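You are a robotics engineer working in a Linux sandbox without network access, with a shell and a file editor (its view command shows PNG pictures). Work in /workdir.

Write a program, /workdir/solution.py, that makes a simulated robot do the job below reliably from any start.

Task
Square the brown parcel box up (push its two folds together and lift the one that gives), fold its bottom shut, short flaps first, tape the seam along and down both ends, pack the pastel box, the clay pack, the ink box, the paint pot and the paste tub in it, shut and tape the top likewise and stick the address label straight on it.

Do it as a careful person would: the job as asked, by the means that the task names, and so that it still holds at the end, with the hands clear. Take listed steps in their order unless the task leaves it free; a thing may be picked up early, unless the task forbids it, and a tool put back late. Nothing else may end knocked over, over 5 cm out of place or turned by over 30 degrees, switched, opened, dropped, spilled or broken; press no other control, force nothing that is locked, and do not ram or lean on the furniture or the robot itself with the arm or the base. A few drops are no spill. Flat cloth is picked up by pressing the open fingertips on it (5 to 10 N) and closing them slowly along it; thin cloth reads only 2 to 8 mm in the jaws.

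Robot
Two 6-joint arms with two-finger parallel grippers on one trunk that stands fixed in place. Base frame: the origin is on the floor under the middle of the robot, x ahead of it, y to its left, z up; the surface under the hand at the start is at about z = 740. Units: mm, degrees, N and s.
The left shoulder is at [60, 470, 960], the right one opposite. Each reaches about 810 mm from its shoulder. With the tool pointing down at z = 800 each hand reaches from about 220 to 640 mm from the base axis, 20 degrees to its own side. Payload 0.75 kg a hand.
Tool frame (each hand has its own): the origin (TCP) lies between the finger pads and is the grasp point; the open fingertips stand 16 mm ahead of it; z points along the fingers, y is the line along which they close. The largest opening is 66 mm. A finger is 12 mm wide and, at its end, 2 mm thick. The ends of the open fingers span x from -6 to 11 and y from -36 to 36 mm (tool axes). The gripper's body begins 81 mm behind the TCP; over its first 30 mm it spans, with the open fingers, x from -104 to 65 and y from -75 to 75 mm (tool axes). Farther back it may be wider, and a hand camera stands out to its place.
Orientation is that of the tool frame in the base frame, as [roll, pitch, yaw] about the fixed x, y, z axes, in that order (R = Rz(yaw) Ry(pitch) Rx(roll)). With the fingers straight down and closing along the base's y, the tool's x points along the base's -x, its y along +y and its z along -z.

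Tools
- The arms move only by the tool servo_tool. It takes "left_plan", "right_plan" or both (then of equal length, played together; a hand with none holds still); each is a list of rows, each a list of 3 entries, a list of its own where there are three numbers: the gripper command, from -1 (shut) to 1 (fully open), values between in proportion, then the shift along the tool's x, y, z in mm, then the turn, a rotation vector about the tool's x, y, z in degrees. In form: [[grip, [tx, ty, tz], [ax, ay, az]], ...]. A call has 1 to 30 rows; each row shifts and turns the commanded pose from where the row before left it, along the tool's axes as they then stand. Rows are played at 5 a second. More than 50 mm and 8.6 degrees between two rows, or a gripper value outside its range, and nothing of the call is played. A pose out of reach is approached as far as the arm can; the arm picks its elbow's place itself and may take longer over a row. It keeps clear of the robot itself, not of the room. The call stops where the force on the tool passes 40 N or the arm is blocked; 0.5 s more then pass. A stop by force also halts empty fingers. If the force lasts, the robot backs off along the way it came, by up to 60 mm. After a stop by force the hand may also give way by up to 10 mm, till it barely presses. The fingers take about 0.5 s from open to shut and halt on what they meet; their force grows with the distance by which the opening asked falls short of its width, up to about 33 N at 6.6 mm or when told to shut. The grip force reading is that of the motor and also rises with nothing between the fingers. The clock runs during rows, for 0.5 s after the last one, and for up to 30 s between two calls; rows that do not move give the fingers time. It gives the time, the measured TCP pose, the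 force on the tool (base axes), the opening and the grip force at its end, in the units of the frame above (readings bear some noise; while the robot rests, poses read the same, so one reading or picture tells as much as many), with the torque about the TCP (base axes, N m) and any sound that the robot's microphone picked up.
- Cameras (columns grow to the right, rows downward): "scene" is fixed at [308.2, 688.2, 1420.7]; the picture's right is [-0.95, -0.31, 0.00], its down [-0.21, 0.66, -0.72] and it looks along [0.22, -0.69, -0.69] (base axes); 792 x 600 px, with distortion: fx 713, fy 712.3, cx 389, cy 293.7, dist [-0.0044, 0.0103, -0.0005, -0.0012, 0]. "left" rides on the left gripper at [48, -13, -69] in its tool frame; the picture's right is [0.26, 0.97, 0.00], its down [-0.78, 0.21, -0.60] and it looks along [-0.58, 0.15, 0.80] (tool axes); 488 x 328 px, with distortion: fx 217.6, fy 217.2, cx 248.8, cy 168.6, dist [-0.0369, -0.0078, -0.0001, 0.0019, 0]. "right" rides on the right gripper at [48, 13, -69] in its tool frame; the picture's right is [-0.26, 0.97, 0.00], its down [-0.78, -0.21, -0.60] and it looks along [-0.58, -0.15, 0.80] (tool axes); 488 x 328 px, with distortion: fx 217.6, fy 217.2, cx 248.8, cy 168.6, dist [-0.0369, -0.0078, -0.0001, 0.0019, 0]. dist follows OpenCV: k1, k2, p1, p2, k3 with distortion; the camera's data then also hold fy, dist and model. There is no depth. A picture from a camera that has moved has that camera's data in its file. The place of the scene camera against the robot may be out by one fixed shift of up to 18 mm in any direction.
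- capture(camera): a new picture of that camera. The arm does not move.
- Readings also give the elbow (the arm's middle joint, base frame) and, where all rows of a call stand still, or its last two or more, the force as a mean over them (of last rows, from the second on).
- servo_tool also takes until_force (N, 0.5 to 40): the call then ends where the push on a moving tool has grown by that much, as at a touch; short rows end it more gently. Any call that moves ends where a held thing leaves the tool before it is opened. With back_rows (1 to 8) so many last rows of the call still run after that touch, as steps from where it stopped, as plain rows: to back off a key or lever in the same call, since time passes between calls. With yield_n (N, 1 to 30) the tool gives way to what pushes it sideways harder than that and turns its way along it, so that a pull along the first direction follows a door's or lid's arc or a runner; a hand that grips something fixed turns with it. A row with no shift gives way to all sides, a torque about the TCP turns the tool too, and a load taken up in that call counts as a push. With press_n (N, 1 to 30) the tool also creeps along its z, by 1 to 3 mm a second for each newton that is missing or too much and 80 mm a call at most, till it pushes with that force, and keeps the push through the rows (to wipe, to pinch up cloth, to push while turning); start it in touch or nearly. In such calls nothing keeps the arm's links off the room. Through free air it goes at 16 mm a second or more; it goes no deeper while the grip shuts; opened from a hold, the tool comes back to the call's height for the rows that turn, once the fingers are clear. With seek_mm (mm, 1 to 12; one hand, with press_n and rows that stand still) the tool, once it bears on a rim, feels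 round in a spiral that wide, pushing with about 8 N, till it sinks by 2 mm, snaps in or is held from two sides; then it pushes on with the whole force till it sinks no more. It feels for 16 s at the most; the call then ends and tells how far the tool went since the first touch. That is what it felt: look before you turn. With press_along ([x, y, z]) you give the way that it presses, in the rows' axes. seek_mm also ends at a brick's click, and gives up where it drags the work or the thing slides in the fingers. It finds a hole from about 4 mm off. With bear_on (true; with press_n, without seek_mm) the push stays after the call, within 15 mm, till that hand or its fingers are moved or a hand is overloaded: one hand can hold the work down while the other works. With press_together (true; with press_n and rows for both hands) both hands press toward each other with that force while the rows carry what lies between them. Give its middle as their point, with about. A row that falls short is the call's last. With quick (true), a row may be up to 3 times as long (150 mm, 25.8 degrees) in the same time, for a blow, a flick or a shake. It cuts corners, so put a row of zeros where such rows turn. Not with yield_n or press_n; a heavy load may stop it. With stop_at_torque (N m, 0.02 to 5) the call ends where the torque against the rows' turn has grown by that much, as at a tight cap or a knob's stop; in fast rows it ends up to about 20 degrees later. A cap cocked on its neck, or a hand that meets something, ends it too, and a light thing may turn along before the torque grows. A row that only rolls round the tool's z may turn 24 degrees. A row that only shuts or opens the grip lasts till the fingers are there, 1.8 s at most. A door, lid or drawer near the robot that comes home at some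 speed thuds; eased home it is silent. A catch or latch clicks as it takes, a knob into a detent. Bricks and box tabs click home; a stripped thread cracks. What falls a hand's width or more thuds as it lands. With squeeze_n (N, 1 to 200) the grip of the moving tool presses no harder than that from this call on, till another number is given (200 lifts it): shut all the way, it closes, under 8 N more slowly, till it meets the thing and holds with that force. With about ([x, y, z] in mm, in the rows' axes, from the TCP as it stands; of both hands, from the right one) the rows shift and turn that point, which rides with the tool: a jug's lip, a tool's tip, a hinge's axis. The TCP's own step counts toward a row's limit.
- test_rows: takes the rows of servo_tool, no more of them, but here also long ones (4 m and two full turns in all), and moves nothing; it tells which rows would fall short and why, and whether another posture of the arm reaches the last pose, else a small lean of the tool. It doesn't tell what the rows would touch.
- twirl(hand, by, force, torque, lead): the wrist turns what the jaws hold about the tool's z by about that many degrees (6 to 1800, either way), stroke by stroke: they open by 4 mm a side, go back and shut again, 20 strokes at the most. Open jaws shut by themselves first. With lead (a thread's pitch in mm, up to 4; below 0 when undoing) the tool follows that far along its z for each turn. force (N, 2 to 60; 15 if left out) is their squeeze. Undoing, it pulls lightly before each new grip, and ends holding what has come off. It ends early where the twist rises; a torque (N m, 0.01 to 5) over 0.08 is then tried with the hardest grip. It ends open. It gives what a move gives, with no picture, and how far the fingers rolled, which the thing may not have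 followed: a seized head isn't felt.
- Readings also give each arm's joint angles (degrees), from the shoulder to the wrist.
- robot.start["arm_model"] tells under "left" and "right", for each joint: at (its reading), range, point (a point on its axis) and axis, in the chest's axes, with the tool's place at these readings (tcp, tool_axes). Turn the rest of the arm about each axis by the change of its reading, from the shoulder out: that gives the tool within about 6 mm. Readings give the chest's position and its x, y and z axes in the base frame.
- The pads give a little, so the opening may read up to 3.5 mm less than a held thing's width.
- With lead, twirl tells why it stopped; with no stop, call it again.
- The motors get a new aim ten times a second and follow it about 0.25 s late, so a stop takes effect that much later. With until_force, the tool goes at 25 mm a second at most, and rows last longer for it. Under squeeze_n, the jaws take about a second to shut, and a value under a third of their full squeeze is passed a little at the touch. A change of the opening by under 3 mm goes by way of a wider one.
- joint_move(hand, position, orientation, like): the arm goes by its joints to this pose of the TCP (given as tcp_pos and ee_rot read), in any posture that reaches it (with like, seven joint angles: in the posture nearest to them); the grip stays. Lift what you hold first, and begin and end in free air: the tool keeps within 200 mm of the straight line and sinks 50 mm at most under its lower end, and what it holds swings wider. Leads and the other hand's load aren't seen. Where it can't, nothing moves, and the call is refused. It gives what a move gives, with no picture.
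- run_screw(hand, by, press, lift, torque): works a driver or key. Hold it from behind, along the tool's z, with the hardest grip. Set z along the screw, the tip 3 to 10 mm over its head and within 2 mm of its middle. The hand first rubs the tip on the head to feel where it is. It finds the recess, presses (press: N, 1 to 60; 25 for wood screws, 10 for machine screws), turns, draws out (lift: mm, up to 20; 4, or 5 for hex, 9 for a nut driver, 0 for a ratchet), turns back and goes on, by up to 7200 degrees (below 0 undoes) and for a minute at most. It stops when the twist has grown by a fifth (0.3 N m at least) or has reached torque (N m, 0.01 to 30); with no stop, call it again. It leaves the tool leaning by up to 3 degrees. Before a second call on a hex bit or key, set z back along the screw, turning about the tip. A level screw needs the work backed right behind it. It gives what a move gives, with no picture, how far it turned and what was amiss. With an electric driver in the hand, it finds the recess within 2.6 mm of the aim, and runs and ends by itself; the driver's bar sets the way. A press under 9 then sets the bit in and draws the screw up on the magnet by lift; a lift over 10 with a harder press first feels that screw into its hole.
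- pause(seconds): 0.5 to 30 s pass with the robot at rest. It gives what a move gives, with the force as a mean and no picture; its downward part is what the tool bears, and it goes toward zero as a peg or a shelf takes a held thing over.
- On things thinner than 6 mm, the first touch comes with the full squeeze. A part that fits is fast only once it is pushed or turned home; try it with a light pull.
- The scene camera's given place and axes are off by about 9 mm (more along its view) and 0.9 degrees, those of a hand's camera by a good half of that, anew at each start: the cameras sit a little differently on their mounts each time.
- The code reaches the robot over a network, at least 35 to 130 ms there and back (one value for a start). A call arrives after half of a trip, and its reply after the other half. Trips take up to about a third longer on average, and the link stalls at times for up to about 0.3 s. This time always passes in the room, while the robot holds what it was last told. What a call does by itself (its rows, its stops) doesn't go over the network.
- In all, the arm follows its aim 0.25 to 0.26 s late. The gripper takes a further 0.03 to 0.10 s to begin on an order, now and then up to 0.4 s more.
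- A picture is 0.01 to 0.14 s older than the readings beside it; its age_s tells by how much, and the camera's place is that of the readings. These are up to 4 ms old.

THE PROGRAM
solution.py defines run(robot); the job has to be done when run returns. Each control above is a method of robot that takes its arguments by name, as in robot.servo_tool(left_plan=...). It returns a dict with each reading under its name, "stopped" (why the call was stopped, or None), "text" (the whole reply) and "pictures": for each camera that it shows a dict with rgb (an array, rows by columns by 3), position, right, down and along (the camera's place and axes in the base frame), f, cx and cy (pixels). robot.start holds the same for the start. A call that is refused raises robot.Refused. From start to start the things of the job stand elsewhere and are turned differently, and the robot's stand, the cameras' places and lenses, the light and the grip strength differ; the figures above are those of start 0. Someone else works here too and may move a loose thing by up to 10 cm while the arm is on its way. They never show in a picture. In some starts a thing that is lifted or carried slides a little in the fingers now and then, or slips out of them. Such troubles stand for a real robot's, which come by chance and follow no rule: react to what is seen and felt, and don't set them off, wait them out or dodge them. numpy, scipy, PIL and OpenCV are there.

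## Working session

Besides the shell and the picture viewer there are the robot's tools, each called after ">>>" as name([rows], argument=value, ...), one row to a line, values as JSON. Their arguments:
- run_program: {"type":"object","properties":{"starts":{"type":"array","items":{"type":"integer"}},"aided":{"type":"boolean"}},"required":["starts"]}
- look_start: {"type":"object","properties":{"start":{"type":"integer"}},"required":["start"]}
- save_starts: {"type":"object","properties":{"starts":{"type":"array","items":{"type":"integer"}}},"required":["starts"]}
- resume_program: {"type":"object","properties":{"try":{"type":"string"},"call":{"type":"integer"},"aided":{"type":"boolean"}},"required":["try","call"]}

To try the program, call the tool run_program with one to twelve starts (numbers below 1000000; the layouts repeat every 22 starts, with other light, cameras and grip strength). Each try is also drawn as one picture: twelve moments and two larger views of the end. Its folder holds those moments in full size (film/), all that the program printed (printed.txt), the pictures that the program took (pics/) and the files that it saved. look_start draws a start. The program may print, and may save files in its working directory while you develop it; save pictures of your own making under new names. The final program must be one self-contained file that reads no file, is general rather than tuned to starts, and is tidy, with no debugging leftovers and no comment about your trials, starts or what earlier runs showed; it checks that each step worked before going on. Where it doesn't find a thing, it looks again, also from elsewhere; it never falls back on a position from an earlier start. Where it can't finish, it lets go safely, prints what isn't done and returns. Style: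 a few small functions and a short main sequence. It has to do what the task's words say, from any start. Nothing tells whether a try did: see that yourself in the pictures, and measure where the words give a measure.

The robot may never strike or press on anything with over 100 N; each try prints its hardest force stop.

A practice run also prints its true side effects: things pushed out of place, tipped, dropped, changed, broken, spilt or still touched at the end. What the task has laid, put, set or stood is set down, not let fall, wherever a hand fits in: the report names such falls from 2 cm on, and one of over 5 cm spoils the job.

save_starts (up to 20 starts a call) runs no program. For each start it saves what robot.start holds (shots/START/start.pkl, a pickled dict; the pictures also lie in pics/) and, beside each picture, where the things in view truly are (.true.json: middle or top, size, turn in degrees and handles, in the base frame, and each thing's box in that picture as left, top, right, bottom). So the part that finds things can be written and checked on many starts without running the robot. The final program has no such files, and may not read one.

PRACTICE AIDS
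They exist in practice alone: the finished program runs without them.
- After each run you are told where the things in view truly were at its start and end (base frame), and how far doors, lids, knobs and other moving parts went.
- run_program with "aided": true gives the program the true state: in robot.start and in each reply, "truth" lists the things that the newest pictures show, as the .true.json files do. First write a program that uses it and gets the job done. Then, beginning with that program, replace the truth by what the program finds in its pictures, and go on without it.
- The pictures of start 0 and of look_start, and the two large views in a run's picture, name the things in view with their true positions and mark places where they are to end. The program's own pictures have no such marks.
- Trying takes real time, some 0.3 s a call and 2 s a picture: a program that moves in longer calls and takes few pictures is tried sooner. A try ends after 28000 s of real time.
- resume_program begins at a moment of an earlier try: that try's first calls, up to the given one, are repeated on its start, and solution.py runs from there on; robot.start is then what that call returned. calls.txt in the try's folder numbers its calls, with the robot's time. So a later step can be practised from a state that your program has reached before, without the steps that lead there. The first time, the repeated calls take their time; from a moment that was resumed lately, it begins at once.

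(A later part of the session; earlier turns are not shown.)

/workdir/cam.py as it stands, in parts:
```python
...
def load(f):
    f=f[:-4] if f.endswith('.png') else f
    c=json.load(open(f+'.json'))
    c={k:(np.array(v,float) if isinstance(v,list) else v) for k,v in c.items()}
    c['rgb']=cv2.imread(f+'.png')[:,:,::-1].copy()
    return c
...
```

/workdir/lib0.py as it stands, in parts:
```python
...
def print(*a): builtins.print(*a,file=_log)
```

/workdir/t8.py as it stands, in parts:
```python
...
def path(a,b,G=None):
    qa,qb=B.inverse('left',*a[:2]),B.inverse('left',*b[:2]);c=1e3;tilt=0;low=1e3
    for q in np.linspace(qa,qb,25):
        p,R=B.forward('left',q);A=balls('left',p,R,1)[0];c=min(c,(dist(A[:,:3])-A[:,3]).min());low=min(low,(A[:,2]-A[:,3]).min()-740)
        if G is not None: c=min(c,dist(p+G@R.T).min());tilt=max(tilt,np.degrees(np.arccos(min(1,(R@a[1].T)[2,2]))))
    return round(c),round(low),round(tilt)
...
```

```bash
cd /workdir && cat src/e_box.py src/h_label.py; cat dev.py mkdev.py
```

```text
# ---------------------------------------------------------------- opening the box

FOLDING = Place(395, -88, -35.5)      # where the box stands to have its bottom shut


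def corner(p, R, grip=None, push=None, side=1):
    """The way point that puts a corner of the shut fingertips at p."""
    return tip(p - 6 * side * R[:, 0], R, grip, push)


def slide_flat(bot, goal):
    """Press a fingertip of each hand on the flat box and take it along."""
    def fingertips(place, left, right, push=NONE):
        return {"left": tip(place(-60, 80, left), place.lean(-12, 18, 50), SHUT, push),
                "right": tip(place(-20, -200, right), place.lean(0, -8, 90), SHUT, push)}
    bot.go(**fingertips(bot.box, 130, 130))
    bot.move(**fingertips(bot.box, 17, 23))
    bot.lower(HANDS, 24, 2.5)
    heights = [bot.fingertip(hand)[2] - TABLE - 2 for hand in HANDS]
    path = [fingertips(Place(*pose), *heights, -6 * Z) for pose in np.linspace(bot.box.pose, goal, 5)]
    bot.move(step=10, swing=3, **together(*path))
    for _ in range(2):
        bot.move(step=6, **{hand: To(bot.aim(hand).p + (path[-1][hand].p - bot.pose(hand)[0]) * (.7, .7, 0)) for hand in HANDS})
    bot.move(step=10, **{hand: To(bot.pose(hand)[0] + 25 * Z, push=NONE) for hand in HANDS})
    bot.move(**fingertips(Place(*goal), 130, 130))


def make_room(bot):
    """slide the flat box to where both hands can work on it"""
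    gun = bot.gun.pose
    if bot.room is None:
        bot.room = vec(465, np.clip(gun[1] + 385, -25, max(5, bot.box.pose[1]) + 10), -np.clip((505 - gun[0]) / 5, 0, 15))
    goal = bot.room
    for _ in range(4):
        if bot.box.near(goal, 13, 5):
            return
        attempt(bot, slide_flat, goal)
        find_flat_box(bot, np.linspace(bot.box.pose, goal, 3))
    if not bot.box.near(goal, 30, 10):
        raise Trouble("the flat box does not slide")


def right_fold(box, v, z, grip=None, push=None):
    return corner(box(-8, v, z), box.lean(0, -22, 90), grip, push)


def touch_folds(bot, lean, height):
    """Feel for the table, and set a fingertip's corner between the layers of each fold. Gives where the right one is."""
    def right_at():
        return box.local(bot.fingertip("right") + 6 * bot.aim("right").R[:, 0])[1:]
    box = bot.box
    left, right = box.lean(0, lean, 90), partial(right_fold, box)
    bot.go(left=tip(box(-8, 130, 130), left, SHUT), right=right(-296, 130, SHUT))
    bot.move(left=tip(box(-8, 129, 20), left), right=right(-297, 20))
    bot.settle(*HANDS)
    bot.move(step=4, left=tip(box(-8, 129, -5), left), right=right(-297, -4))
    low = right_at()[1] + height
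    bot.move(step=4, right=[right(-298, low + 2), right(-289, low + 2)], left=To(bot.pose("left")[0] - 3 * Z - 6 * box.v, push=-2 * Z))
    sag = low + 2 - right_at()[1]
    bot.move(step=4, right=[right(-287, low + sag), right(-260, low + sag)])
    return right_at()[0], low


def crack_open(bot, lean, height):
    """Push the two folds together and lift the right one, which gives; if it does not, let it down again."""
    def push(*stages, step=6):
        bot.move(step=step, left=[To(stop, push=(1 - force) * box.v - 2 * Z) for _, force in stages],
                 right=[right_fold(box, start + 160 - 160 * cos(angle), low + 160 * sin(angle), push=force * box.v)
                        for angle, force in stages])
        return (bot.fingertip("left") - bot.fingertip("right")) @ box.v
    box = bot.box
    start, low = touch_folds(bot, lean, height)
    stop = bot.pose("left")[0] - 3 * Z
    span = push((0, 4))
    if span - push((0, 6), (1, 7), (1, 7)) < 12:
        if span - push((3, 9), (5, 10), (8, 11), (13, 10), (18, 7), (28, 4), (40, 2), step=5) > 25:
            push((52, 1.5), (62, 1.5))
            bot.move(step=12, right=right_fold(box, -248, 113, push=NONE))
        else:
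            push((28, 2), (10, 2), step=12)
    bot.move(step=12, right=To(bot.pose("right")[0] - 40 * box.v + 7 * Z, push=NONE), left=To(push=NONE))
    bot.move(left=To(box(-8, 150, 165)), right=right_fold(box, -290, 200))


def bend_over(bot):
    """Pin the lower wall by its flap and swing the other walls past upright, to break the creases in."""
    box, u = bot.box, -8
    steep, left, right = box.R @ Rz(-22) @ Ry(-36) @ DOWN, box.R @ Rz(-22) @ Ry(-48) @ DOWN, box.lean(0, -24, 90)

    def wall(angle, force=0):
        v, z = (-115 - 160 * cos(angle), 160 * sin(angle) - 17) if angle <= 80 else (
            -110 - 140 * cos(angle) - 3.4 * sin(angle), 3.4 + 140 * sin(angle) - 3.4 * cos(angle))
        return corner(box(u, v, z), right, push=force * box.v, side=-1)
    bot.go(left=corner(box(-150, -30, 180), steep, SHUT), right=corner(box(u, -290, 160), right, SHUT, side=-1))
    bot.move(left=corner(box(-152, -55, 18), steep), right=corner(box(u, -282, 20), right, side=-1))
    bot.settle(*HANDS)
    bot.move(step=6, left=[corner(box(-135, -58, 11), left), corner(box(-115, -60, 9), left), corner(box(-113, -60, -6), left, push=-3 * Z)])
    bot.move(step=6, right=wall(13, 4))
    bot.move(step=10, right=[wall(*at) for at in ((25, 3), (40, 2), (60, 1.5), (80, 1), (100, 1), (112, 1), (124, 1))])
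    bot.move(step=15, right=[wall(95), wall(60)])
    bot.move(step=20, right=corner(box(u, -260, 220), right, side=-1),
             left=[corner(box(-116, -60, 15), left, push=NONE), corner(box(-160, -40, 60), left), corner(box(-165, 20, 220), steep)])


def flap_grip(middle, Q, angle, hand, bend, grip=None, back=0):
    """A hand's grip on its long bottom flap, the box turned by Q from lying and the hand tilted outward by bend."""
    side = SIDE[hand]
    along, z = (-80, X) if hand == "left" else (0, Rz(10) @ X)
    hinge = middle + Q @ vec(-46, -side * 80 * cos(angle), side * (80 * sin(angle) + 1.7))
    T = Q @ Ry(side * bend)
    return To(hinge + T @ (vec(-54, along, 0) - back * z), T @ frame(z, y=-Z), grip)


def pinch_flap(bot, hand):
    bot.grip(hand, SHUT)
    if not 1.2 < bot.width(hand) < 8:
        raise Trouble(f"the {hand} hand missed the flap")


def stand_up(bot):
    """Lift the lying box by its upper bottom flap and stand it on its top flaps."""
    box, angle = bot.box, bot.angle
    middle, place = box(*lying_middle(angle)), Place(425, -50, 0)

    def hold(middle, Q=box.R, bend=20, **how):
        return flap_grip(middle, Q, angle, "right", bend, **how)
    bot.go(left=park("left"), right=hold(middle + 50 * Z, grip=OPEN, back=55))
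    bot.move(right=hold(middle - 20 * Z, back=55))
    bot.move(step=12, right=hold(middle - 18 * Z))
    bot.move(step=5, right=hold(middle - 8 * Z))
    pinch_flap(bot, "right")
    bot.move(right=hold(middle + vec(-10, 0, 50)))
    swing = rotvec(box.R.T @ ON_END)
    bot.move(swing=4, right=[hold(place(*at), box.R @ turn(swing * share))
                             for share, at in ((1 / 3, (35, -10, 185)), (2 / 3, (15, -10, 190)), (1, (5, 0, 160)))])
    bot.move(step=5, right=hold(place(0, 0, 138), ON_END, 4))
    bot.lower(["right"], 20, 6, 5)
    bot.grip("right", .6)
    bot.move(right=hold(place(0, 0, 132), ON_END, 4, back=80))
    bot.box = Place(410, -42, 0)


def shear(bot):
    """Take the box by both long bottom flaps, shear it well past square and set it down at the work place."""
    def hold(place, z, angle, hands=HANDS, **how):
        return {hand: flap_grip(place(0, 0, z), place.R @ ON_END, angle, hand, 6, **how) for hand in hands}
    box, angle, air = bot.box, bot.angle, Place(400, -20, 0)
    bot.go(**hold(box, 126, angle, grip=.6, back=90))
    bot.settle(*HANDS)
    bot.move(step=12, **hold(box, 121, angle))
    for hand in HANDS:
        pinch_flap(bot, hand)
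    bot.move(step=15, **hold(box, 150, angle))
    path = [hold(air, 150, at) for at in (*np.linspace(angle, 148, 7), *np.linspace(148, 92, 6))]
    bot.move(step=15, **together(*path))
    bot.grip("left", .6)
    bot.move(left=[hold(air, 150, 92, back=75)["left"], To(vec(320, 200, 1050))])
    bot.box = FOLDING
    bot.move(swing=4, **hold(bot.box, 146, 90, ["right"]))
    bot.move(step=8, **hold(bot.box, 116, 90, ["right"]))
    bot.grip("right", .6)
    bot.move(**hold(bot.box, 146, 90, ["right"], back=60))


def open_up(bot):
    """push the folds together and lift the one that gives"""
    bot.angle = 0
    for lean, height in ((18, 4), (18, 2.8), (15, 4.5), (21, 3.5), (18, 5.5)) * 2:
        if bot.angle < 7:
            attempt(bot, crack_open, lean, height)
        else:
            attempt(bot, bend_over)
        find_tube(bot, LYING_BOX, (3, 13, 25) if bot.angle < 7 else (15, 35, 48, 58, 68))
        if bot.angle > 40:
            return
        if bot.angle < 7:
            make_room(bot)
    raise Trouble("the box falls flat again")


def stand_on_end(bot):
    """stand the box on end"""
    for _ in range(3):
        if attempt(bot, stand_up):
            return find_tube(bot, STANDING_BOX, (60, 70, 80))
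        find_tube(bot, LYING_BOX, (48, 58, 68))
    raise Trouble("I cannot lift the box")


def square_up(bot):
    """square the box up"""
    for _ in range(4):
        attempt(bot, shear)
        find_tube(bot, STANDING_BOX, (65, 75, 85))
        if bot.angle > 76 and bot.box.near(FOLDING.pose, 30, 12):
            return
    raise Trouble("the box does not stay square")


# ---------------------------------------------------------------- the label

LABELLING = Place(390, 42, -7)      # where the parcel is out of the way of the peeling hand
PEELING = ((-117, 0, 125), (-102, 0, 90), (-58, 0, 85), (-72, 0, 90), (-107, 0, 106), (-160, 0, 150), (-175, 0, 215))


def find_label(bot):
    target = vec(670, -230, TABLE + 75)

    def guesses(view):
        return [(*spot, yaw) for spot in view.blobs("white", target[2], target, 230) for yaw in range(-45, 46, 15)]
    rounds = [{"right": spot} for spot in ((-110, 10, 230, -15), (-130, 70, 200, -30), (-60, -70, 220, -15), (-140, 0, 190, -25))]
    return Place(*find(bot, "label", LABEL, guesses, (12, 12, 6), target, rounds))


def level_grip(yaw, pitch=25):
    return Rz(yaw) @ frame(vec(cos(pitch), 0, -sin(pitch)), y=-Z)


def label_skew(label):
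    """The angle between hand and label at which the wrist can follow the peeling."""
    return max(range(-32, 1, 2), key=lambda skew: skew / 20 + min(7, *(
        margin("right", label(*point), level_grip(label.yaw + skew)) for point in PEELING)))


def take_label(bot):
    """Pinch the label's free end and peel it off the feeder."""
    label = find_label(bot)
    bot.skew = label_skew(label)
    bot.go(right=To(label(-150, 0, 220), level_grip(label.yaw + bot.skew), .1))
    bot.move(right=To(label(*PEELING[0])))
    found = bot.eyes.fit(bot.eyes.snap("right"), LABEL)
    if found is None:
        raise Trouble("the label is no longer where it was")
    path = [To(Place(*found)(*point), level_grip(found[2] + bot.skew)) for point in PEELING]
    for point in path[1:3]:
        bot.move(step=10, right=point)
        bot.settle("right")
    bot.grip("right", SHUT)
    bot.move(step=6, right=path[3:5])
    bot.move(step=15, right=path[5:])


def label_in_hand(bot, view):
    """The heading of the label that droops from the right fingers, and how far left of them it sits; or None."""
    p = bot.pose("right")[0]

    def sheet(yaw, aside, along, droop, roll):
        points = [(along + s * cos(25 + droop * s / 114), aside + side * 38, -s * sin(25 + droop * s / 114))
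                  for s in range(0, 115, 38) for side in (-1, 1)]
        return [p + np.array(points) @ (Rz(yaw) @ Rx(roll)).T]
    found = bot.eyes.fit(view, Model(sheet, "white", .2, .42), [(bot.box.yaw, 0, 0, 12, 0)], (6, 6, 5, 4, 1.5))
    return None if found is None else found[:2]


def bring_label(bot):
    """Take the label and hold it over the lid, and see how it has to be turned to lie straight."""
    take_label(bot)
    bot.go(right=To(bot.box(-33, -39, TOP + 100), level_grip(bot.box.yaw + bot.skew)))
    for spot in ((20, 60, 190, -70), (60, 100, 170, -90), (-10, 110, 200, -60)):
        seen = label_in_hand(bot, look(bot, bot.box(20, -39, TOP + 70), left=spot)[0])
        if seen is not None:
            askew = seen[0] - bot.box.yaw
            bot.skew, bot.aside = bot.skew - askew + np.clip(askew, -2, 2), seen[1]
            return
    raise Trouble("the label is not in the fingers")


def stick_label(bot):
    """Let the far end of the label down on the lid, and dab it on with the left hand from there to the near end."""
    box, v, skew = bot.box, -39, bot.skew
    finger = box.lean(-20, 38, 60)

    def hand(u, z):
        return To(box(u, v - bot.aside, TOP + z), level_grip(box.yaw + skew))

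    def dab(u, aside=0):
        return [tip(box(u, v + aside, TOP + z), finger, SHUT, -4 * Z * (z < 0)) for z in (18, -2, -2, 18)]
    bot.move(step=10, right=hand(-33, 85))
    bot.settle("right")
    bot.go(left=tip(box(20, 50, TOP + 90), finger, SHUT))
    bot.move(step=5, right=[hand(-35, 60), hand(-46, 40)])
    bot.move(left=dab(42)[0])
    bot.move(step=6, left=dab(42)[:2])
    bot.move(step=5, right=hand(-54, 16))
    bot.move(step=8, left=dab(42)[3:] + dab(5)[:2])
    bot.grip("right", -.6)
    bot.move(step=5, right=[hand(-70, 20), hand(-86, 32)])
    bot.move(right=[hand(-86, 70), To(box(-70, v - 140, TOP + 140), level_grip(box.yaw + skew, 50))])
    spots = ((-18, 0), (-42, 0), (-42, 24), (0, 24), (42, 24), (42, -24), (0, -24), (-42, -24))
    bot.move(step=8, left=dab(5)[3:] + [point for spot in spots for point in dab(*spot)])
    bot.move(left=To(box(-20, 110, TOP + 130)))


def label(bot):
    """stick the label on straight"""
    slide_box(bot, LABELLING, PARCEL, TOP)
    bot.go(left=park("left"))
    if not any(attempt(bot, bring_label) for _ in range(3)):
        raise Trouble("I cannot get hold of the label")
    stick_label(bot)
    find_box(bot, PARCEL, TOP)
    bot.go(left=park("left"), right=park("right"))
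    found = bot.eyes.locate(bot.views, STUCK_LABEL, [(*bot.box(0, -39, 0)[:2], bot.box.yaw)], (10, 10, 5), 1, 8)
    if found is None or abs(found[2] - bot.box.yaw) > 6:
        raise Trouble("the label does not lie straight on the lid")
"""Development harness: logging against the truth, collision warnings, snapshots, watchdog."""
import sys,glob,pickle,signal,time,re,copy,os,traceback,builtins,warnings,types
warnings.simplefilter('ignore')
import numpy as np,cv2
cv2.setNumThreads(1)
import ctypes
if not os.environ.get('NOMALLOC'): _c=ctypes.CDLL('libc.so.6');_c.mallopt(-3,1<<25);_c.mallopt(-1,1<<27)
np.set_printoptions(precision=1,suppress=True,linewidth=220)
SRC=''.join(open(f).read() for f in sorted(glob.glob('/workdir/src/*.py')))
import linecache
linecache.cache['build']=(len(SRC),None,SRC.splitlines(True),'build')
B=types.ModuleType('build');sys.modules['build']=B;exec(compile(SRC,'build','exec'),B.__dict__)
vec,Z=B.vec,B.Z
LOG=[None]
def log(*a):
    s=re.sub(r'\[ +','[',re.sub(r'  +',' ',' '.join(map(str,a)))).replace(',','')
    if LOG[0]: LOG[0].write(s+'\n');LOG[0].flush()
    elif 'WARN' in s or 'EXC' in s: builtins.print(s)
def I(v): return np.round(v).astype(int)
def where():
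    f=sys._getframe(2);o=[]
    while f:
        if f.f_code.co_filename=='build' and 'self' not in f.f_code.co_varnames and not f.f_code.co_name.startswith('<'): o.append(f'{f.f_code.co_name}:{f.f_lineno-f.f_code.co_firstlineno}')
        f=f.f_back
    return o[0] if o else '?'
def balls(h,p,R,g):
    q=B.inverse(h,p,R);el,w=B.links(h,q)[:2];o=16.5*(g+1);s=B.SIDE[h]
    A=[(0,k*(o+d),z,r) for k in(-1,1) for d,z,r in((1,10,6),(3,-4,9),(6,-20,14),(9,-42,22))]
    A+=[(0,y,-85,21) for y in(-60,-30,0,30,60)]+[(48,13*s,-69,16),(-10,0,-115,28),(-50,0,-118,22),(-82,0,-115,29),(0,0,-150,32),(0,0,-200,32)]
    A=np.array(A,float);P=np.c_[p+A[:,:3]@R.T,A[:,3]]
    return np.r_[P,[[*(w+(el-w)*t),30] for t in np.arange(.12,1.01,.11)]],q
import itertools
SG=np.array(list(itertools.product((-1,1),repeat=6)))
def ghost(h,p,q):
    J=B.jacobian(h,q,p);J=np.vstack([np.degrees(J[:3])/1000,J[3:]]);tau=np.radians(B.joint_lead(h,q,1)-B.joint_lead(h,q,0))*B.STIFFNESS
    return min(999,np.linalg.norm((np.linalg.pinv(J.T)@(tau*SG).T)[:3],axis=0).max())
def gap(A,C): return (np.linalg.norm(A[:,None,:3]-C[None,:,:3],axis=2)-A[:,None,3]-C[None,:,3]).min()
class Proxy:
    def __init__(s,robot,n=0): s.r,s.n,s.T,s.new,s.start,s.pic,s.k=robot,n,{},{},robot.start,None,0;s.Refused=robot.Refused;s.note(robot.start)
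    def note(s,r):
        s.new={t['name'].replace('brown parcel ',''):t for t in r.get('truth',[])};s.T.update(s.new)
        for l in r.get('text','').split('\n'):
            if ('heard' in l or 'short by' in l or 'commanded' in l or 'back' in l or 'gave' in l) and LOG[0]: log(f'  #{s.n}',l)
    def __getattr__(s,k):
        def call(**kw):
            r=getattr(s.r,k)(**kw);s.n+=1;s.note(r)
            if k=='capture': s.pic=r['pictures'][kw['camera']]
            return r
        return call
    def state(s):
        T=s.new;o=''
        if 'box' in T: b=T['box'];o+=f' | box{I(b["centre"])} y{b["yaw"]:.0f} t{b["tilt"]}'
        for k,t in sorted(T.items()):
            if k.startswith('box ') and 'now' in t and k!='box back wall' and abs(t['now'])>2.5 and not(k=='box right wall' and 'box left wall' in T): o+=' '+''.join(w[0] for w in k.split()[1:3])+f'{t["now"]:.0f}'
        return o
class Dry:
    class Refused(Exception): pass
    def __init__(s,n): s.start={k:v for k,v in pickle.load(open(f'/workdir/shots/{n}/start.pkl','rb')).items()};s.bot=None;s.rows=0
    def reply(s):
        r=dict(s.start,stopped=None,text='heard: rip')
        for h,a in s.bot.arm.items():
            r[h+'_tcp_pos']=list(a.aim.p);r[h+'_ee_rot']=list(B.Rotation.from_matrix(a.aim.R).as_euler('xyz',degrees=True));r[h+'_width']=max(3,33*(a.aim.grip+1))
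        return r
    def servo_tool(s,squeeze_n=0,**k): s.rows+=max(map(len,k.values()))+2.5;return s.reply()
    def pause(s,**k): return s.reply()
    def capture(s,camera): return s.start
OBST={'h':None}
play0=B.Arms.play
def play(self,points,*more):
    w=where();worst={};now={h:self.aim(h) for h in B.HANDS};last={};free=sys._getframe(2).f_code.co_name=='go'
    for k in range(len(next(iter(points.values())))):
        now.update({h:p[k] for h,p in points.items()});A={h:balls(h,t.p,B.within_reach(h,t.p,t.R),t.grip) for h,t in now.items()};c={'arms':gap(A['left'][0],A['right'][0])-12}
        for h in points:
            P,q=A[h];m=np.minimum(q-B.LOWEST,B.HIGHEST-q);c[f'{h} J{m.argmin()+1}']=m.min()-2;c[h+' table']=(P[8:,2]-P[8:,3]).min()-743;c[h+' reach']=594-B.stretch(h,now[h].p,now[h].R)
            if not LOG[0]: c[h+' ghost']=(42 if self.arm[h].weight else 63)-ghost(h,now[h].p,q)
            if h in last: c[h+' fast']=22-np.abs(q-last[h]).max()
            last[h]=q;N=P[P[:,0]-P[:,3]<175]
            if len(N): c[h+' stand']=(N[:,2]-N[:,3]).min()-840
            if free and OBST['h'] and self.box is not None:
                c[h+' box']=(np.linalg.norm(np.maximum(np.abs(self.box.local(P[:,:3]))-(114,84,OBST['h']),0),axis=1)-P[:,3]).min()-10
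        for key,v in c.items():
            if v<worst.get(key,(0,))[0]: worst[key]=(v,k)
    if worst: log(f'  WARN {w}',{k:(round(float(v[0])),v[1]) for k,v in worst.items()})
    try: play0(self,points,*more)
    except B.Trouble:
        log('  TEXT',[(k,v) for k,v in self.reply.items() if 'angles' in k]);raise
    finally:
        o=f'#{self.robot.n} {w} t{self.reply["clock"]:.0f}'
        for h in points: o+=f' {h[0]}:{I(self.fingertip(h))} e{I(self.pose(h)[0]-self.aim(h).p)} F{I(self.reply[h+"_contact_force"])} w{self.width(h):.1f}'
        g=self.robot.new.get('red tape gun');ro=getattr(self,'roller',None)
        if g and ro is not None and self.arm['right'].weight: o=re.sub(r' r:.*? F',' F',o)+f' RO{I(ro.at())} p{ro.strength:.0f} ld{I(ro.lead)} gun{I(self.box.local(vec(*g["centre"]))-ro.top*Z)} foot{g["foot_top_z"][0]-740-ro.top:.0f} t{g["tilt"]} y{g["yaw"]-self.box.yaw:.0f} b{(self.robot.T["box"]["yaw"]-self.box.yaw+90)%180-90:.0f} bu{self.box.local(vec(*self.robot.T["box inside"]["top"]))[0]:.0f}';log(o)
        else: log(o+self.robot.state())
    for hook in HOOKS: hook(self,w)
sa0=B.Arms.start_afresh
B.Arms.start_afresh=lambda s,h:(log('  AFRESH',h,s.reply['text'][:300].replace('\n','/')),sa0(s,h))
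HOOKS=[]
B.Arms.play=play
def over(v,model,x,col=(0,255,0),im=None):
    im=v.rgb.copy() if im is None else im;G=model.groups(*x[:-6]);W=B.outline(v,G,x[-6:])
    if len(W):
        for a,b in np.clip(v.pixels(W@v.local(np.vstack(G),x[-6:])),-2000,2000): cv2.line(im,tuple((a*16).astype(int)),tuple(((a*3+b*2)*3.2).astype(int)),col,1,cv2.LINE_AA,4)
    return im
def name_of(m): return next((k for k,v in vars(B).items() if v is m),None) or next((g.name.replace(" ","_") for g in B.GOODS if g.model is m),m.colour or 'model')
def truth_of(name,T):
    try:
        if name in('FLAT_BOX','LYING_BOX'): b=T['box'];return vec(*b['centre'][:2],b['yaw']+90,*([wall(T)]*(name!='FLAT_BOX')))
        if name=='GUN': b=T['red tape gun'];return vec(*b['centre'][:2],b['yaw'])
        if name in('LABEL','STUCK_LABEL'): b=T['address label'];return vec(*b['centre'][:2],b['yaw']+90)
        for g in B.GOODS:
            if g.name.replace(" ","_")==name: return vec(*T[g.name]['centre'][:2],T[g.name]['yaw'])
        b=T['box'];yaw=(b['yaw']+128)%180-128;a=wall(T);S=B.Rz(yaw);k=1 if (vec(*b['centre'])-vec(*T['box inside']['top']))@S[:,1]>0 else -1
        c=vec(*b['centre'])-k*S@vec(81.7*B.cos(a),81.7*B.sin(a),0);return vec(*c[:2],yaw,a)
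    except Exception as e: return None
def wall(T): return T['box left wall']['now'] if 'box left wall' in T else T['box right wall']['now'] if 'box right wall' in T else 180-T['box back wall']['now']
snap0,fit0=B.Eyes.snap,B.Eyes.fit
def snap(self,camera,cover=True):
    v=snap0(self,camera,cover);r=self.arms.robot;v.n=r.n;v.T={**r.T};v.fresh=dict(r.new)
    if LOG[0]:
        pic=dict(r.pic);pic['rgb']=cv2.imencode('.jpg',np.asarray(pic['rgb'])[:,:,::-1],[cv2.IMWRITE_JPEG_QUALITY,97,cv2.IMWRITE_JPEG_SAMPLING_FACTOR,cv2.IMWRITE_JPEG_SAMPLING_FACTOR_444])[1]
        pickle.dump(dict(cam=camera,pic=pic,r={k:x for k,x in self.arms.reply.items() if k!='pictures'},T=v.T,state=self.state,cov=self.cov,where=where(),box=self.arms.box),open(f'ov/{r.n:03d}.pkl','wb'))
    return v
def fit(self,view,model,guesses=None,doubt=None,least=12):
    t0=time.time();self.last=None;x=fit0(self,view,model,guesses,doubt,least);m=self.last;name=name_of(model);t=truth_of(name,view.T)
    if m is None: log(f'  fit {name} #{view.n} no guess');return x
    k=len(m.x)-6;e=None if t is None or not k else B.wrap(m.x[:k][:len(t)]-t[:k])
    log(f'  fit {name} #{view.n} {view.camera} {"ok" if x is not None else "NO"} q{m.quality:.2f} n{m.seen} s{m.score:.0f} x{m.x[:k]} err{e} {time.time()-t0:.1f}s')
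    cv2.imwrite(f'ov/{view.n:03d}_{name}.jpg',over(view,model,m.x,(0,255,0) if x is not None else(255,0,255))[:,:,::-1]);return x
B.print=lambda *a:(log('  PRINT',*a),builtins.print(*a))
B.Worker.note=lambda s,*a:log('  NOTE',*a)
R0=B.Roller.__init__
def R1(s,bot,*a): R0(s,bot,*a);bot.roller=s
B.Roller.__init__=R1
def make(upto=None,resume=None,limit=1800,extra=None,only=None):
    def run(robot):
        def alarm(*a): raise SystemError('watchdog')
        signal.signal(signal.SIGALRM,alarm);signal.alarm(limit);t0=time.time()
        dry=isinstance(robot,Dry)
        if not dry: LOG[0]=open('log.txt','w');os.makedirs('ov',exist_ok=True);B.Eyes.snap,B.Eyes.fit=snap,fit
        proxy=Proxy(robot);names=[s.__name__ for s in B.STEPS];first=0
        if resume and not dry:
            proxy.n,proxy.T,state=pickle.load(open(f'/workdir/runs/{resume[0]}/{resume[1]}.pkl','rb'));bot=B.Worker(proxy);eyes=state.pop('eyes');bot.__dict__.update(state);bot.eyes.state,bot.eyes.cov=eyes;first=names.index(resume[1]) if resume[1] in names else 0;[setattr(a,'sag',getattr(a,'sag',np.zeros(6))) for a in bot.arm.values()]
        else: bot=B.Worker(proxy)
        if dry: robot.bot=bot
        step=None
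        try:
            for step in only or B.STEPS[first:names.index(upto)+1 if upto else None]:
                log(f'== {step.__name__} #{proxy.n} real {time.time()-t0:.0f}')
                OBST['h']=HEIGHTS.get(step.__name__)
                if not dry: pickle.dump((proxy.n,proxy.T,{**{k:v for k,v in vars(bot).items() if k not in('robot','eyes','reply','roller','views')},'reply':{k:v for k,v in bot.reply.items() if k!='pictures'},'eyes':(bot.eyes.state,bot.eyes.cov)}),open(f'{step.__name__}.pkl','wb'))
                step(bot)
            if extra: extra(bot)
            builtins.print('DONE',f'{time.time()-t0:.0f}s');log('== done',bot.eyes.state[:12],bot.eyes.state[15:27])
        except Exception as e:
            tb=[f'{x.name}:{x.lineno}' for x in traceback.extract_tb(e.__traceback__)[1:9]]
            log('EXC',repr(e)[:200],tb);dry or builtins.print('EXC',step and step.__name__,repr(e)[:120])
            if not dry and not isinstance(e,SystemError): proxy.capture(camera='scene')
        signal.alarm(0)
    return run
HEIGHTS={'square_up':252,'fold_bottom':252,'tape_bottom':176,'turn_over':176,'pack':172,'to_shutting':172,'fold_top':172,'tape_top':95,'label':95}
import glob,sys,re
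s=open('dev.py').read();SRC=''.join(open(f).read() for f in sorted(glob.glob('src/*.py')))
s=s.replace("SRC=''.join(open(f).read() for f in sorted(glob.glob('/workdir/src/*.py')))",'SRC='+repr(SRC))
open('solution.py','w').write(s+'run=make(%s)\n'%(sys.argv[1] if sys.argv[1:] else 'limit=2800'))
```

```bash
cd /workdir && ls runs | tail -14 && cat t3.py | head -30 && cat t22.py && d=$(ls -d runs/*101*85* | head -1); echo $d; grep -n "paint_pot" $d/log.txt | cut -c1-150 | tail -32; python3 t22.py 14 $(ls runs | grep 101 | grep -E "51|77") 2>&1 | cut -c1-420 | head -30
```

```text
099_start58
100_start58
101_start51
101_start58
101_start61
101_start69
101_start71
101_start77
101_start78
101_start82
101_start85
101_start86
101_start87
101_start89
from dev import *
from multiprocessing import Pool
class Fake:
    def capture(s,camera): return {'pictures':{camera:s.d['pic']}}
def load(f):
    d=pickle.load(open(f,'rb'));d['pic']['rgb']=cv2.imdecode(d['pic']['rgb'],1)[:,:,::-1].copy();r=Fake();r.start=d['r'];r.d=d
    a=B.Worker(r);a.eyes.believe(d['state'][:36],d['cov'][:36,:36]);return d,a,a.eyes.snap(d['cam'])
def one(f):
    d,a,v=load(f);o=[];im=v.rgb.copy();st=a.eyes.state,a.eyes.cov
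    for g in B.GOODS:
        t=truth_of(g.name.replace(' ','_'),d['T'])
        if t is None or t[1]<170 or not glob.glob(f[:-4]+'_'+g.name.split()[0]+'*.jpg'): continue
        a.eyes.believe(*st);a.eyes.last=None;v.fix=v.link@a.eyes.state[:36]
        x=B.spot_good(a,g,[v],vec(520,310,770));m=a.eyes.last
        if m is None: o.append(f'{g.name[:5]} none');continue
        e=m.x[:3]-t;e[2]=(e[2]+g.symmetry/2)%g.symmetry-g.symmetry/2 if g.symmetry>15 else 0
        o.append(f'{g.name[:5]} q{m.quality:.2f} n{m.seen} {I(e)}');over(v,g.model,m.x,(0,255,0) if x is not None else(255,0,255),im)
    n=f.split('/');n=n[1][1:].replace('_start','s')+'_'+n[3][:3];cv2.imwrite(f'v/g{n}.jpg',im[:,:,::-1]);return n+' '+d['where'][:4]+' '+re.sub(r'\[ +','[',re.sub(' +',' ',' | '.join(o)))
if __name__=='__main__':
    F=sorted({f[:f.index('/ov/')+7]+'.pkl' for k in('ink','pastel','clay','paint','paste') for f in glob.glob(f'runs/{sys.argv[1]}*/ov/*_{k}*.jpg')})
    for l in Pool(4).map(one,F): print(l)
import sys,re
for d in sys.argv[2:]:
    o='';on=False
    for l in open(f'runs/{d}/log.txt'):
        m=re.match(r'#(\d+) (\w+):(\d+) .*? w([\d.]+).*RO\[(.*?)\] p(\d+).*foot(-?\d+) t(\d+) y(-?\d+) b(-?\d+) bu(-?\d+)',l)
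        if m:
            u,v,z=m[5].split()
            if m[2]=='along_the_seam' and int(m[3])>=9: o+=f'\n{d[-2:]} #{m[1]} S{m[6]} b{m[10]} bu{m[11]}:';on=True
            elif on and (m[2]=='press' or m[2]=='down_the_near_end' and int(m[3])>=11): o+=f' {u},{z}/{float(m[4])-22:.1f} f{m[7]} t{m[8][1:]} y{m[9]};'
            elif m[2]=='cut_off': o+='c'
        elif 'heard' in l and on: o+=''.join(w[0].upper() for w in re.findall('rip|snap|thud',l))
        elif 'NOTE tape' in l: o+=l[-22:-1]
        elif 'return_gun' in l: on=False
    print('\n'.join(o.strip().split('\n')[:int(sys.argv[1])]))
runs/101_start85
563: fit paint_pot #520 no guess
565: fit paint_pot #523 left ok q0.63 n17 s7 x[413.2 153.2 -0. ] err[-5.8 6.2 174. ] 0.1s
566: fit paint_pot #520 left NO q0.00 n0 s0 x[413.2 153.2 -0. ] err[-5.8 6.2 174. ] 0.0s
567: fit paint_pot #523 left ok q0.64 n17 s7 x[413.4 153.7 -0. ] err[-5.6 6.7 174. ] 0.0s
569: fit paint_pot #526 left NO q0.65 n8 s3 x[418.6 158.5 0. ] err[-0.4 11.5 174. ] 0.0s
570: fit paint_pot #523 left ok q0.64 n17 s7 x[413.4 153.6 0. ] err[-5.6 6.6 174. ] 0.0s
571: fit paint_pot #526 left NO q0.70 n7 s3 x[416. 156.6 -0.3] err[-3. 9.6 173.7] 0.0s
572: fit paint_pot #520 left NO q0.00 n0 s0 x[413.4 153.6 0. ] err[-5.6 6.6 174. ] 0.0s
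573: fit paint_pot #526 left ok q0.65 n8 s3 x[418.6 158.5 0. ] err[-0.4 11.5 174. ] 0.0s
575: fit paint_pot #529 left NO q0.69 n7 s3 x[415.4 156. 0. ] err[-3.6 9. 174. ] 0.1s
576: fit paint_pot #526 left NO q0.65 n8 s3 x[418.5 158.7 0. ] err[-0.5 11.7 174. ] 0.0s
577: fit paint_pot #523 left ok q0.64 n17 s7 x[413.3 153.7 0. ] err[-5.7 6.7 174. ] 0.0s
578: fit paint_pot #529 left NO q0.69 n7 s3 x[414.5 155. -0. ] err[-4.5 8. 174. ] 0.0s
579: fit paint_pot #526 left NO q0.70 n7 s3 x[416. 156.8 -0.3] err[-3. 9.8 173.7] 0.0s
580: fit paint_pot #520 left NO q0.00 n0 s0 x[413.3 153.7 0. ] err[-5.7 6.7 174. ] 0.0s
581: fit paint_pot #529 left ok q0.69 n7 s3 x[415.4 156. 0. ] err[-3.6 9. 174. ] 0.0s
583: fit paint_pot #532 left NO q0.66 n10 s5 x[414.4 158.2 -0.1] err[-4.6 11.2 173.9] 0.0s
584: fit paint_pot #529 left NO q0.69 n7 s3 x[415.4 156.2 0. ] err[-3.6 9.2 174. ] 0.0s
585: fit paint_pot #526 left NO q0.65 n8 s3 x[418.5 158.8 0. ] err[-0.5 11.8 174. ] 0.0s
586: fit paint_pot #532 left ok q0.66 n10 s5 x[414.4 158.2 -0.1] err[-4.6 11.2 173.9] 0.0s
588: fit paint_pot #535 left NO q0.68 n8 s4 x[415.1 155.4 -0. ] err[-3.9 8.4 174. ] 0.0s
589: fit paint_pot #532 left NO q0.66 n10 s5 x[414.5 158.3 -0.1] err[-4.5 11.3 173.9] 0.0s
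590: fit paint_pot #529 left NO q0.69 n7 s3 x[415.5 156.3 0. ] err[-3.5 9.3 174. ] 0.0s
591: fit paint_pot #535 left ok q0.68 n8 s4 x[415.1 155.4 -0. ] err[-3.9 8.4 174. ] 0.0s
593: fit paint_pot #538 left NO q0.70 n5 s2 x[418.4 159.2 0.1] err[-0.6 12.2 174.1] 0.0s
594: fit paint_pot #535 left NO q0.68 n8 s4 x[415.1 155.6 -0. ] err[-3.9 8.6 174. ] 0.0s
595: fit paint_pot #532 left NO q0.66 n10 s5 x[414.4 158.5 -0.1] err[-4.6 11.5 173.9] 0.0s
596: fit paint_pot #538 left NO q0.70 n5 s2 x[418.4 159.2 0.1] err[-0.6 12.2 174.1] 0.0s
598: fit paint_pot #541 left NO q0.70 n8 s4 x[415.5 156.1 -0. ] err[-3.5 9.1 174. ] 0.0s
599: fit paint_pot #538 left NO q0.70 n5 s2 x[418.4 159.2 0.1] err[-0.6 12.2 174.1] 0.0s
600: fit paint_pot #535 left NO q0.68 n8 s4 x[415.1 155.6 -0. ] err[-3.9 8.6 174. ] 0.0s
601: fit paint_pot #541 left ok q0.70 n8 s4 x[415.5 156.1 -0. ] err[-3.5 9.1 174. ] 0.0s
51 #170 S21 b-1 bu2: -125,-13/-0.2 f-37 t1 y-2; -121,-12/-0.1 f-41 t2 y-3; -121,-17/0.1 f-46 t2 y-3; -121,-18/0.3 f-46 t2 y-3; -121,-24/0.3 f-52 t2 y-4; -121,-32/0.3 f-60 t1 y-5; -120,-42/0.5 f-72 t2 y-6; -116,-21/1.4 f-59 t3 y-8; -119,-19/1.9 f-50 t2 y-9; -121,-19/2.1 f-45 t1 y-10; -122,-23/2.1 f-46 t0 y-9; -122,-33/2.1 f-56 t0 y-10; -122,-41/2.1 f-64 t0 y-10;cccSccc58. 0. 24.] [[] [48]]
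51 #250 S21 b-1 bu9: -125,-13/-0.1 f-39 t0 y-2; -114,-10/0.0 f-38 t0 y-3; -109,-18/0.9 f-56 t1 y-6; -112,-18/0.9 f-50 t2 y-8; -112,-28/1.2 f-60 t2 y-9; -114,-36/1.2 f-63 t2 y-9; -114,-41/1.2 f-68 t1 y-9; -113,-22/1.3 f-50 t2 y-10; -113,-21/1.3 f-48 t2 y-11; -113,-20/1.1 f-48 t2 y-11; -111,-22/1.1 f-53 t3 y-11; -111,-33/1.2 f-65 t4 y-12; -111,-41/1.2 f-72 t4 y-13;ccSccc
51 #329 S20 b-1 bu8: -124,-9/-0.1 f-33 t1 y-1; -119,-14/0.0 f-40 t1 y-2; -116,-16/0.3 f-49 t2 y-3; -116,-18/0.5 f-50 t2 y-4; -117,-23/0.6 f-54 t2 y-5; -116,-31/1.0 f-65 t2 y-6; -117,-40/1.1 f-71 t1 y-6; -115,-19/1.8 f-53 t2 y-9; -117,-16/2.0 f-44 t2 y-10; -118,-18/2.0 f-44 t1 y-10; -118,-24/2.2 f-50 t1 y-10; -119,-34/2.2 f-57 t1 y-10; -119,-39/2.2 f-62 t0 y-10;cccSccc
51 #409 S21 b-0 bu9: -124,-15/-0.2 f-39 t0 y-0; -114,-12/-0.3 f-41 t1 y-2; -109,-17/0.3 f-56 t2 y-4; -108,-21/1.0 f-60 t3 y-7; -113,-28/1.3 f-58 t2 y-7; -115,-35/1.3 f-60 t1 y-7; -115,-38/1.3 f-63 t0 y-7; -114,-23/1.3 f-48 t1 y-7; -114,-20/1.3 f-45 t1 y-7; -114,-12/1.3 f-38 t1 y-8; -113,-28/1.6 f-55 t1 y-9; -114,-39/1.6 f-63 t1 y-9; -113,-43/1.6 f-66 t1 y-9;cccSccc60. 1. 22.] [[] [68]]
77 #172 S23 b1 bu7: -125,-11/-0.4 f-34 t2 y1; -122,-10/-0.3 f-37 t3 y1; -122,-11/0.1 f-40 t3 y0; -122,-14/0.3 f-41 t3 y0; -121,-24/0.7 f-53 t3 y-3; -122,-34/1.2 f-61 t2 y-4; -124,-40/1.3 f-62 t1 y-4; -122,-17/1.7 f-42 t2 y-6; -123,-16/2.0 f-38 t2 y-7; -124,-16/2.1 f-37 t2 y-7; -124,-22/1.9 f-41 t1 y-7; -123,-30/1.9 f-50 t1 y-7; -123,-38/1.9 f-58 t1 y-7;cccSccc1. -0. 15.] [[] [60]]
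77 #252 S23 b0 bu8: -125,-10/-0.4 f-32 t2 y-1; -122,-8/-0.1 f-35 t4 y-3; -123,-12/0.1 f-38 t3 y-4; -123,-16/0.4 f-41 t3 y-5; -122,-23/1.0 f-50 t3 y-7; -122,-33/1.4 f-57 t2 y-9; -123,-39/1.8 f-60 t2 y-10; -121,-19/2.1 f-41 t2 y-12; -121,-15/2.2 f-35 t2 y-13; -122,-15/2.2 f-34 t2 y-13; -121,-20/2.3 f-40 t2 y-14; -120,-31/2.4 f-50 t2 y-15; -120,-40/2.4 f-58 t2 y-15;ccSccc60. 0. 22.] [[] [60]]
77 #331 S22 b-0 bu8: -126,-11/-0.2 f-34 t3 y1; -123,-7/-0.1 f-33 t4 y-0; -122,-11/-0.2 f-39 t4 y-0; -120,-14/0.3 f-47 t5 y-1; -122,-23/0.5 f-52 t4 y-2; -121,-29/0.7 f-60 t4 y-3; -120,-38/1.2 f-71 t4 y-3; -121,-17/1.9 f-48 t4 y-5; -124,-15/2.2 f-40 t3 y-6; -125,-14/2.2 f-36 t3 y-6; -125,-22/2.2 f-44 t2 y-6; -125,-30/2.2 f-51 t1 y-6; -125,-36/2.2 f-57 t1 y-6;cccSccc60. 0. 16.] [[] [64]]
77 #410 S23 b1 bu10: -126,-12/-0.2 f-36 t3 y1; -121,-9/-0.1 f-36 t4 y-1; -119,-12/0.3 f-44 t5 y-3; -117,-15/0.8 f-50 t5 y-5; -118,-28/1.0 f-59 t5 y-6; -120,-33/1.0 f-61 t4 y-6; -120,-38/1.1 f-66 t4 y-7; -120,-19/1.4 f-47 t4 y-8; -120,-17/1.2 f-44 t4 y-8; -119,-15/1.2 f-44 t4 y-8; -119,-21/1.6 f-49 t4 y-9; -120,-31/1.6 f-56 t4 y-9; -120,-40/1.7 f-65 t4 y-10;cccSccc60. 1. 19.] [[] [64]]
```

```bash
cd /workdir && cat > /tmp/m.py <<'E'
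import pickle,cv2,numpy as np,sys
sys.path.insert(0,'/workdir')
from dev import *
ims=[cv2.imdecode(pickle.load(open(f'runs/101_start85/ov/{n}.pkl','rb'))['pic']['rgb'],1) for n in (520,523,526,532)]
cv2.imwrite('v/m85.png',np.vstack([np.hstack(ims[:2]),np.hstack(ims[2:])]))
d=pickle.load(open('runs/101_start85/ov/523.pkl','rb'));print(d['T']['paint pot'],d['box'].pose)
E
NOMALLOC=1 python3 /tmp/m.py; sed -n 545,562p runs/101_start85/log.txt | cut -c1-220; python3 t22.py 14 $(ls runs | grep 101 | grep -vE "51|77") 2>&1 | cut -c1-270 | head -30
```

```text
{'name': 'paint pot', 'centre': [419.0, 147.0, 763.0], 'size': [40.0, 40.0, 46.0], 'yaw': -174.0, 'tilt': 180, 'foot_top_z': [740.0, 786.0]} [376.8  26.9 -25.6]
 fit paint_pot #498 left NO q0.70 n8 s4 x[415.6 155.3 -0. ] err[-3.4 8.3 174. ] 0.0s
 fit paint_pot #504 left ok q0.68 n8 s4 x[415.1 154.5 -0. ] err[-3.9 7.5 174. ] 0.0s
#505 look:2 t864 l:[348 234 923] e[0 0 0] F[1 0 1] w66.1 | box[417 94 788] y-25 t90 fb90 lb90 lw89
 fit paint_pot #507 left NO q0.69 n7 s3 x[418. 158.2 -0. ] err[-1. 11.2 174. ] 0.0s
 fit paint_pot #504 left NO q0.68 n8 s4 x[415. 154.6 -0. ] err[-4. 7.6 174. ] 0.0s
 fit paint_pot #501 left NO q0.61 n11 s4 x[414.6 158. -0.1] err[-4.4 11. 173.9] 0.0s
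 fit paint_pot #507 left ok q0.69 n7 s3 x[418. 158.2 -0. ] err[-1. 11.2 174. ] 0.0s
 PRINT Letting go to look again: I cannot find the paint pot.
#508 release:1 t866 l:[348 235 923] e[0 1 0] F[0 1 1] w66.1 | box[417 94 788] y-25 t90 fb90 lb90 lw89
#509 release:2 t867 l:[327 226 944] e[1 0 2] F[0 0 -4] w66.1 | box[417 94 788] y-25 t90 fb90 lb90 lw89
#510 let_go:9 t868 l:[324 226 1017] e[-2 -1 2] F[0 0 -2] w66.1 | box[417 94 788] y-25 t90 fb90 lb90 lw89
#511 look:2 t875 l:[247 166 994] e[0 0 2] F[4 -1 1] w66.1 r:[333 -148 1047] e[0 0 1] F[0 0 -3] w65.7 | box[417 94 788] y-25 t90 fb90 lb90 lw89
#512 look:2 t878 l:[325 185 1055] e[0 0 4] F[4 -2 0] w66.1 r:[325 -133 1051] e[1 0 0] F[1 -1 -3] w65.7 | box[417 94 788] y-25 t90 bb90 lw89
 fit OPEN_BOX #514 left ok q0.73 n125 s60 x[377.1 27.7 -25.6] err[-4.4 7.3 -0.6] 0.1s
 fit OPEN_BOX #515 right ok q0.81 n118 s66 x[376.8 26.9 -25.6] err[-4.8 6.5 -0.6] 0.1s
#516 stand_by:1 t880 r:[346 -210 1043] e[1 1 -1] F[0 0 1] w65.7 | box[417 94 788] y-25 t90 lb90 lw89
#517 look:2 t887 l:[404 273 941] e[2 -3 3] F[-2 2 0] w66.1 | box[417 94 788] y-25 t90 fb90 lw89
#518 look:2 t889 l:[473 299 963] e[2 -4 1] F[-2 2 0] w66.1 | box[417 94 788] y-25 t90 fb90 lw89
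58 #150 S24 b0 bu2: -132,-13/-0.4 f-35 t4 y3; -130,-11/0.1 f-37 t4 y2;R -132,-15/0.2 f-37 t3 y2; -132,-18/0.3 f-39 t2 y2; -131,-27/0.7 f-48 t2 y1; -132,-34/0.5 f-51 t1 y0;R -131,-40/0.5 f-61 t1 y0;cccSccc 57. 15.] [[52] [60]]
58 #423 S24 b0 bu2: -131,-12/-0.1 f-36 t3 y2;R -129,-8/0.1 f-37 t4 y1; -129,-11/0.6 f-39 t3 y1; -130,-13/0.9 f-39 t1 y1; -131,-23/0.9 f-46 t0 y1; -129,-30/1.2 f-56 t0 y0;R -131,-38/1.5 f-62 t9 y0;SRSRccccSc 45. 17.] [[84] [88]]
61 #173 S24 b-0 bu0: -124,-13/-0.1 f-36 t2 y-0;R -120,-14/0.0 f-44 t4 y-2; -115,-17/0.9 f-56 t5 y-6; -117,-20/1.6 f-56 t5 y-7; -120,-27/1.8 f-55 t4 y-8; -121,-33/1.8 f-58 t3 y-8; -121,-40/1.8 f-66 t3 y-8; -119,-24/2.0 f-52 t4 y-10; -119,-19/2.2 f-46 t4 y-10; -119,-20/2.
61 #482 S24 b0 bu1: -121,-12/-0.1 f-36 t2 y0; -110,-13/0.8 f-53 t4 y-7; -110,-18/1.3 f-54 t4 y-12; -109,-20/2.1 f-53 t3 y-14; -109,-25/2.4 f-52 t2 y-17; -109,-31/2.8 f-57 t2 y-18; -109,-40/3.1 f-62 t1 y-18; -105,-20/3.7 f-42 t0 y-22; -105,-19/4.4 f-38 t9 y-23; -103,-17/
61 #561 S24 b0 bu1: -121,-11/-0.3 f-36 t1 y2; -112,-10/0.4 f-48 t2 y0;R -113,-18/1.1 f-56 t3 y-4; -115,-20/1.8 f-52 t2 y-5; -118,-24/2.0 f-50 t1 y-5; -119,-30/2.0 f-53 t1 y-4; -119,-39/2.0 f-62 t0 y-4; -118,-21/2.3 f-46 t1 y-6; -118,-15/2.5 f-38 t1 y-7; -119,-16/2.5 f-3
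69 #171 S25 b-1 bu-4:R -135,-12/-0.2 f-38 t3 y2; -133,-7/0.0 f-37 t4 y0;R -132,-10/0.1 f-42 t4 y0; -132,-13/0.1 f-45 t3 y0; -131,-23/0.1 f-56 t3 y0;R -131,-33/0.3 f-66 t3 y0; -131,-40/0.6 f-73 t3 y0;ccSccc 51. 20.] [[56] [60]]
69 #498 S25 b0 bu-2: -125,-19/-0.1 f-40 t2 y1;R -121,-16/0.1 f-43 t3 y1; -119,-20/0.9 f-50 t2 y1; -121,-22/1.7 f-49 t1 y1; -125,-30/1.7 f-49 t0 y0; -125,-37/1.7 f-56 t9 y0;RSR -125,-44/1.7 f-64 t9 y0;ccSRccSc 39. 21.] [[88] [88]]
71 #175 S29 b-0 bu1: -135,-11/-0.1 f-37 t3 y2; -134,-7/-0.5 f-34 t4 y-0;R -135,-8/-0.5 f-35 t3 y-0; -135,-14/-0.5 f-40 t4 y-0;R -134,-24/-0.5 f-51 t4 y-0; -134,-31/-0.5 f-59 t4 y-0;R -134,-38/-0.5 f-65 t4 y-0;cccSccc 43. 20.] [[56] [64]]
71 #449 S30 b-0 bu0: -131,-7/-0.4 f-34 t3 y2;R -130,-5/-0.3 f-34 t4 y2; -130,-9/-0.3 f-37 t4 y1;R -131,-11/-0.3 f-39 t4 y1; -130,-18/-0.3 f-46 t3 y1;R -130,-30/-0.3 f-58 t3 y1; -131,-33/-0.3 f-61 t3 y1;cccSccc 42. 20.] [[88] [88]]
78 #170 S22 b0 bu-3: -128,-17/-0.2 f-39 t3 y1; -126,-16/-0.1 f-40 t4 y0;R -126,-18/-0.1 f-43 t4 y0; -126,-21/0.3 f-46 t4 y-1; -128,-31/0.3 f-50 t3 y0; -128,-37/0.3 f-57 t2 y0;R -127,-44/0.3 f-63 t2 y0;ccSccc 53. 19.] [[56] [44]]
78 #448 S22 b1 bu-2: -129,-9/-0.3 f-33 t2 y3; -127,-6/0.1 f-35 t3 y1;R -127,-11/0.3 f-39 t2 y-0; -127,-14/0.6 f-42 t2 y-0; -128,-23/1.2 f-49 t1 y-1; -130,-28/1.4 f-49 t9 y-1;R -131,-37/1.4 f-57 t8 y-1;cccSccc 37. 17.] [[88] [88]]
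82 #171 S31 b1 bu-2: -127,-14/-0.2 f-37 t2 y2; -124,-11/-0.1 f-38 t3 y1;R -123,-17/-0.3 f-46 t2 y1; -123,-20/-0.3 f-50 t3 y1; -122,-24/-0.2 f-55 t3 y1;R -122,-32/-0.2 f-62 t3 y1; -122,-42/-0.2 f-73 t3 y-0;ccSccc 47. 19.] [[60] [64]]
82 #446 S31 b1 bu-1: -123,-12/-0.2 f-35 t1 y2;R -120,-14/-0.3 f-41 t2 y1; -119,-15/-0.2 f-44 t2 y1; -118,-16/-0.2 f-46 t2 y1; -118,-25/-0.2 f-55 t2 y1;R -118,-33/0.1 f-64 t2 y1;SR -120,-43/0.1 f-70 t2 y1;RccSccc 37. 24.] [[88] [88]]
85 #228 S32 b-1 bu-3: -138,-14/-0.2 f-42 t3 y3; -137,-11/-0.2 f-39 t3 y1; -137,-15/-0.2 f-43 t3 y0; -137,-17/-0.2 f-45 t3 y0; -136,-26/-0.2 f-55 t3 y0; -136,-35/-0.2 f-64 t3 y0; -136,-42/-0.1 f-71 t3 y0; -136,-21/-0.1 f-51 t4 y-1;R -135,-20/0.0 f-51 t4 y-1; -135,-20/0.2
86 #171 S33 b-2 bu-5:R -137,-10/-0.4 f-39 t4 y1; -137,-9/-0.4 f-38 t4 y-1;R -136,-10/-0.3 f-41 t4 y-1; -136,-13/-0.3 f-43 t4 y-1; -137,-21/-0.3 f-51 t4 y-1;R -137,-30/-0.3 f-60 t4 y-2; -137,-39/-0.3 f-68 t4 y-2;cccSccc 54. 17.] [[56] [64]]
86 #468 S33 b-1 bu-2: -133,-9/-0.4 f-36 t2 y2;R -132,-8/-0.3 f-38 t3 y1; -132,-11/-0.3 f-41 t3 y-0; -132,-13/-0.3 f-43 t3 y-0; -131,-17/-0.3 f-47 t3 y-0;R -132,-29/-0.3 f-59 t3 y-0;SR -131,-35/-0.3 f-65 t2 y-0;cSRcSRcScc 46. 17.] [[88] [88]]
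87 #212 S31 b-0 bu3: -131,-13/-0.5 f-35 t3 y2; -129,-12/-0.5 f-38 t4 y-0;R -128,-13/-0.2 f-40 t4 y-0; -129,-17/-0.1 f-40 t3 y-0; -130,-23/-0.1 f-45 t3 y-0; -130,-32/-0.1 f-53 t2 y-0;R -130,-38/-0.1 f-60 t2 y-1;ccSccc 54. 20.] [[56] [64]]
89 #175 S26 b-0 bu-4: -137,-14/0.0 f-38 t3 y3; -137,-11/-0.5 f-35 t3 y1;R -136,-12/0.0 f-38 t3 y1; -139,-17/0.1 f-36 t2 y-0;R -139,-24/0.1 f-41 t1 y-0; -140,-33/0.1 f-49 t1 y-0;R -139,-41/0.1 f-58 t0 y-0;cccSccc 62. 21.] [[60] [44]]
89 #471 S27 b0 bu-1: -132,-11/-0.3 f-34 t2 y1; -131,-7/-0.3 f-32 t2 y0;R -131,-12/-0.3 f-36 t2 y0; -131,-14/0.1 f-40 t2 y-1; -133,-24/0.1 f-45 t1 y-1; -133,-29/0.1 f-49 t0 y-1;R -133,-36/0.1 f-56 t0 y-1;cccSccc 45. 17.] [[88] [88]]
```

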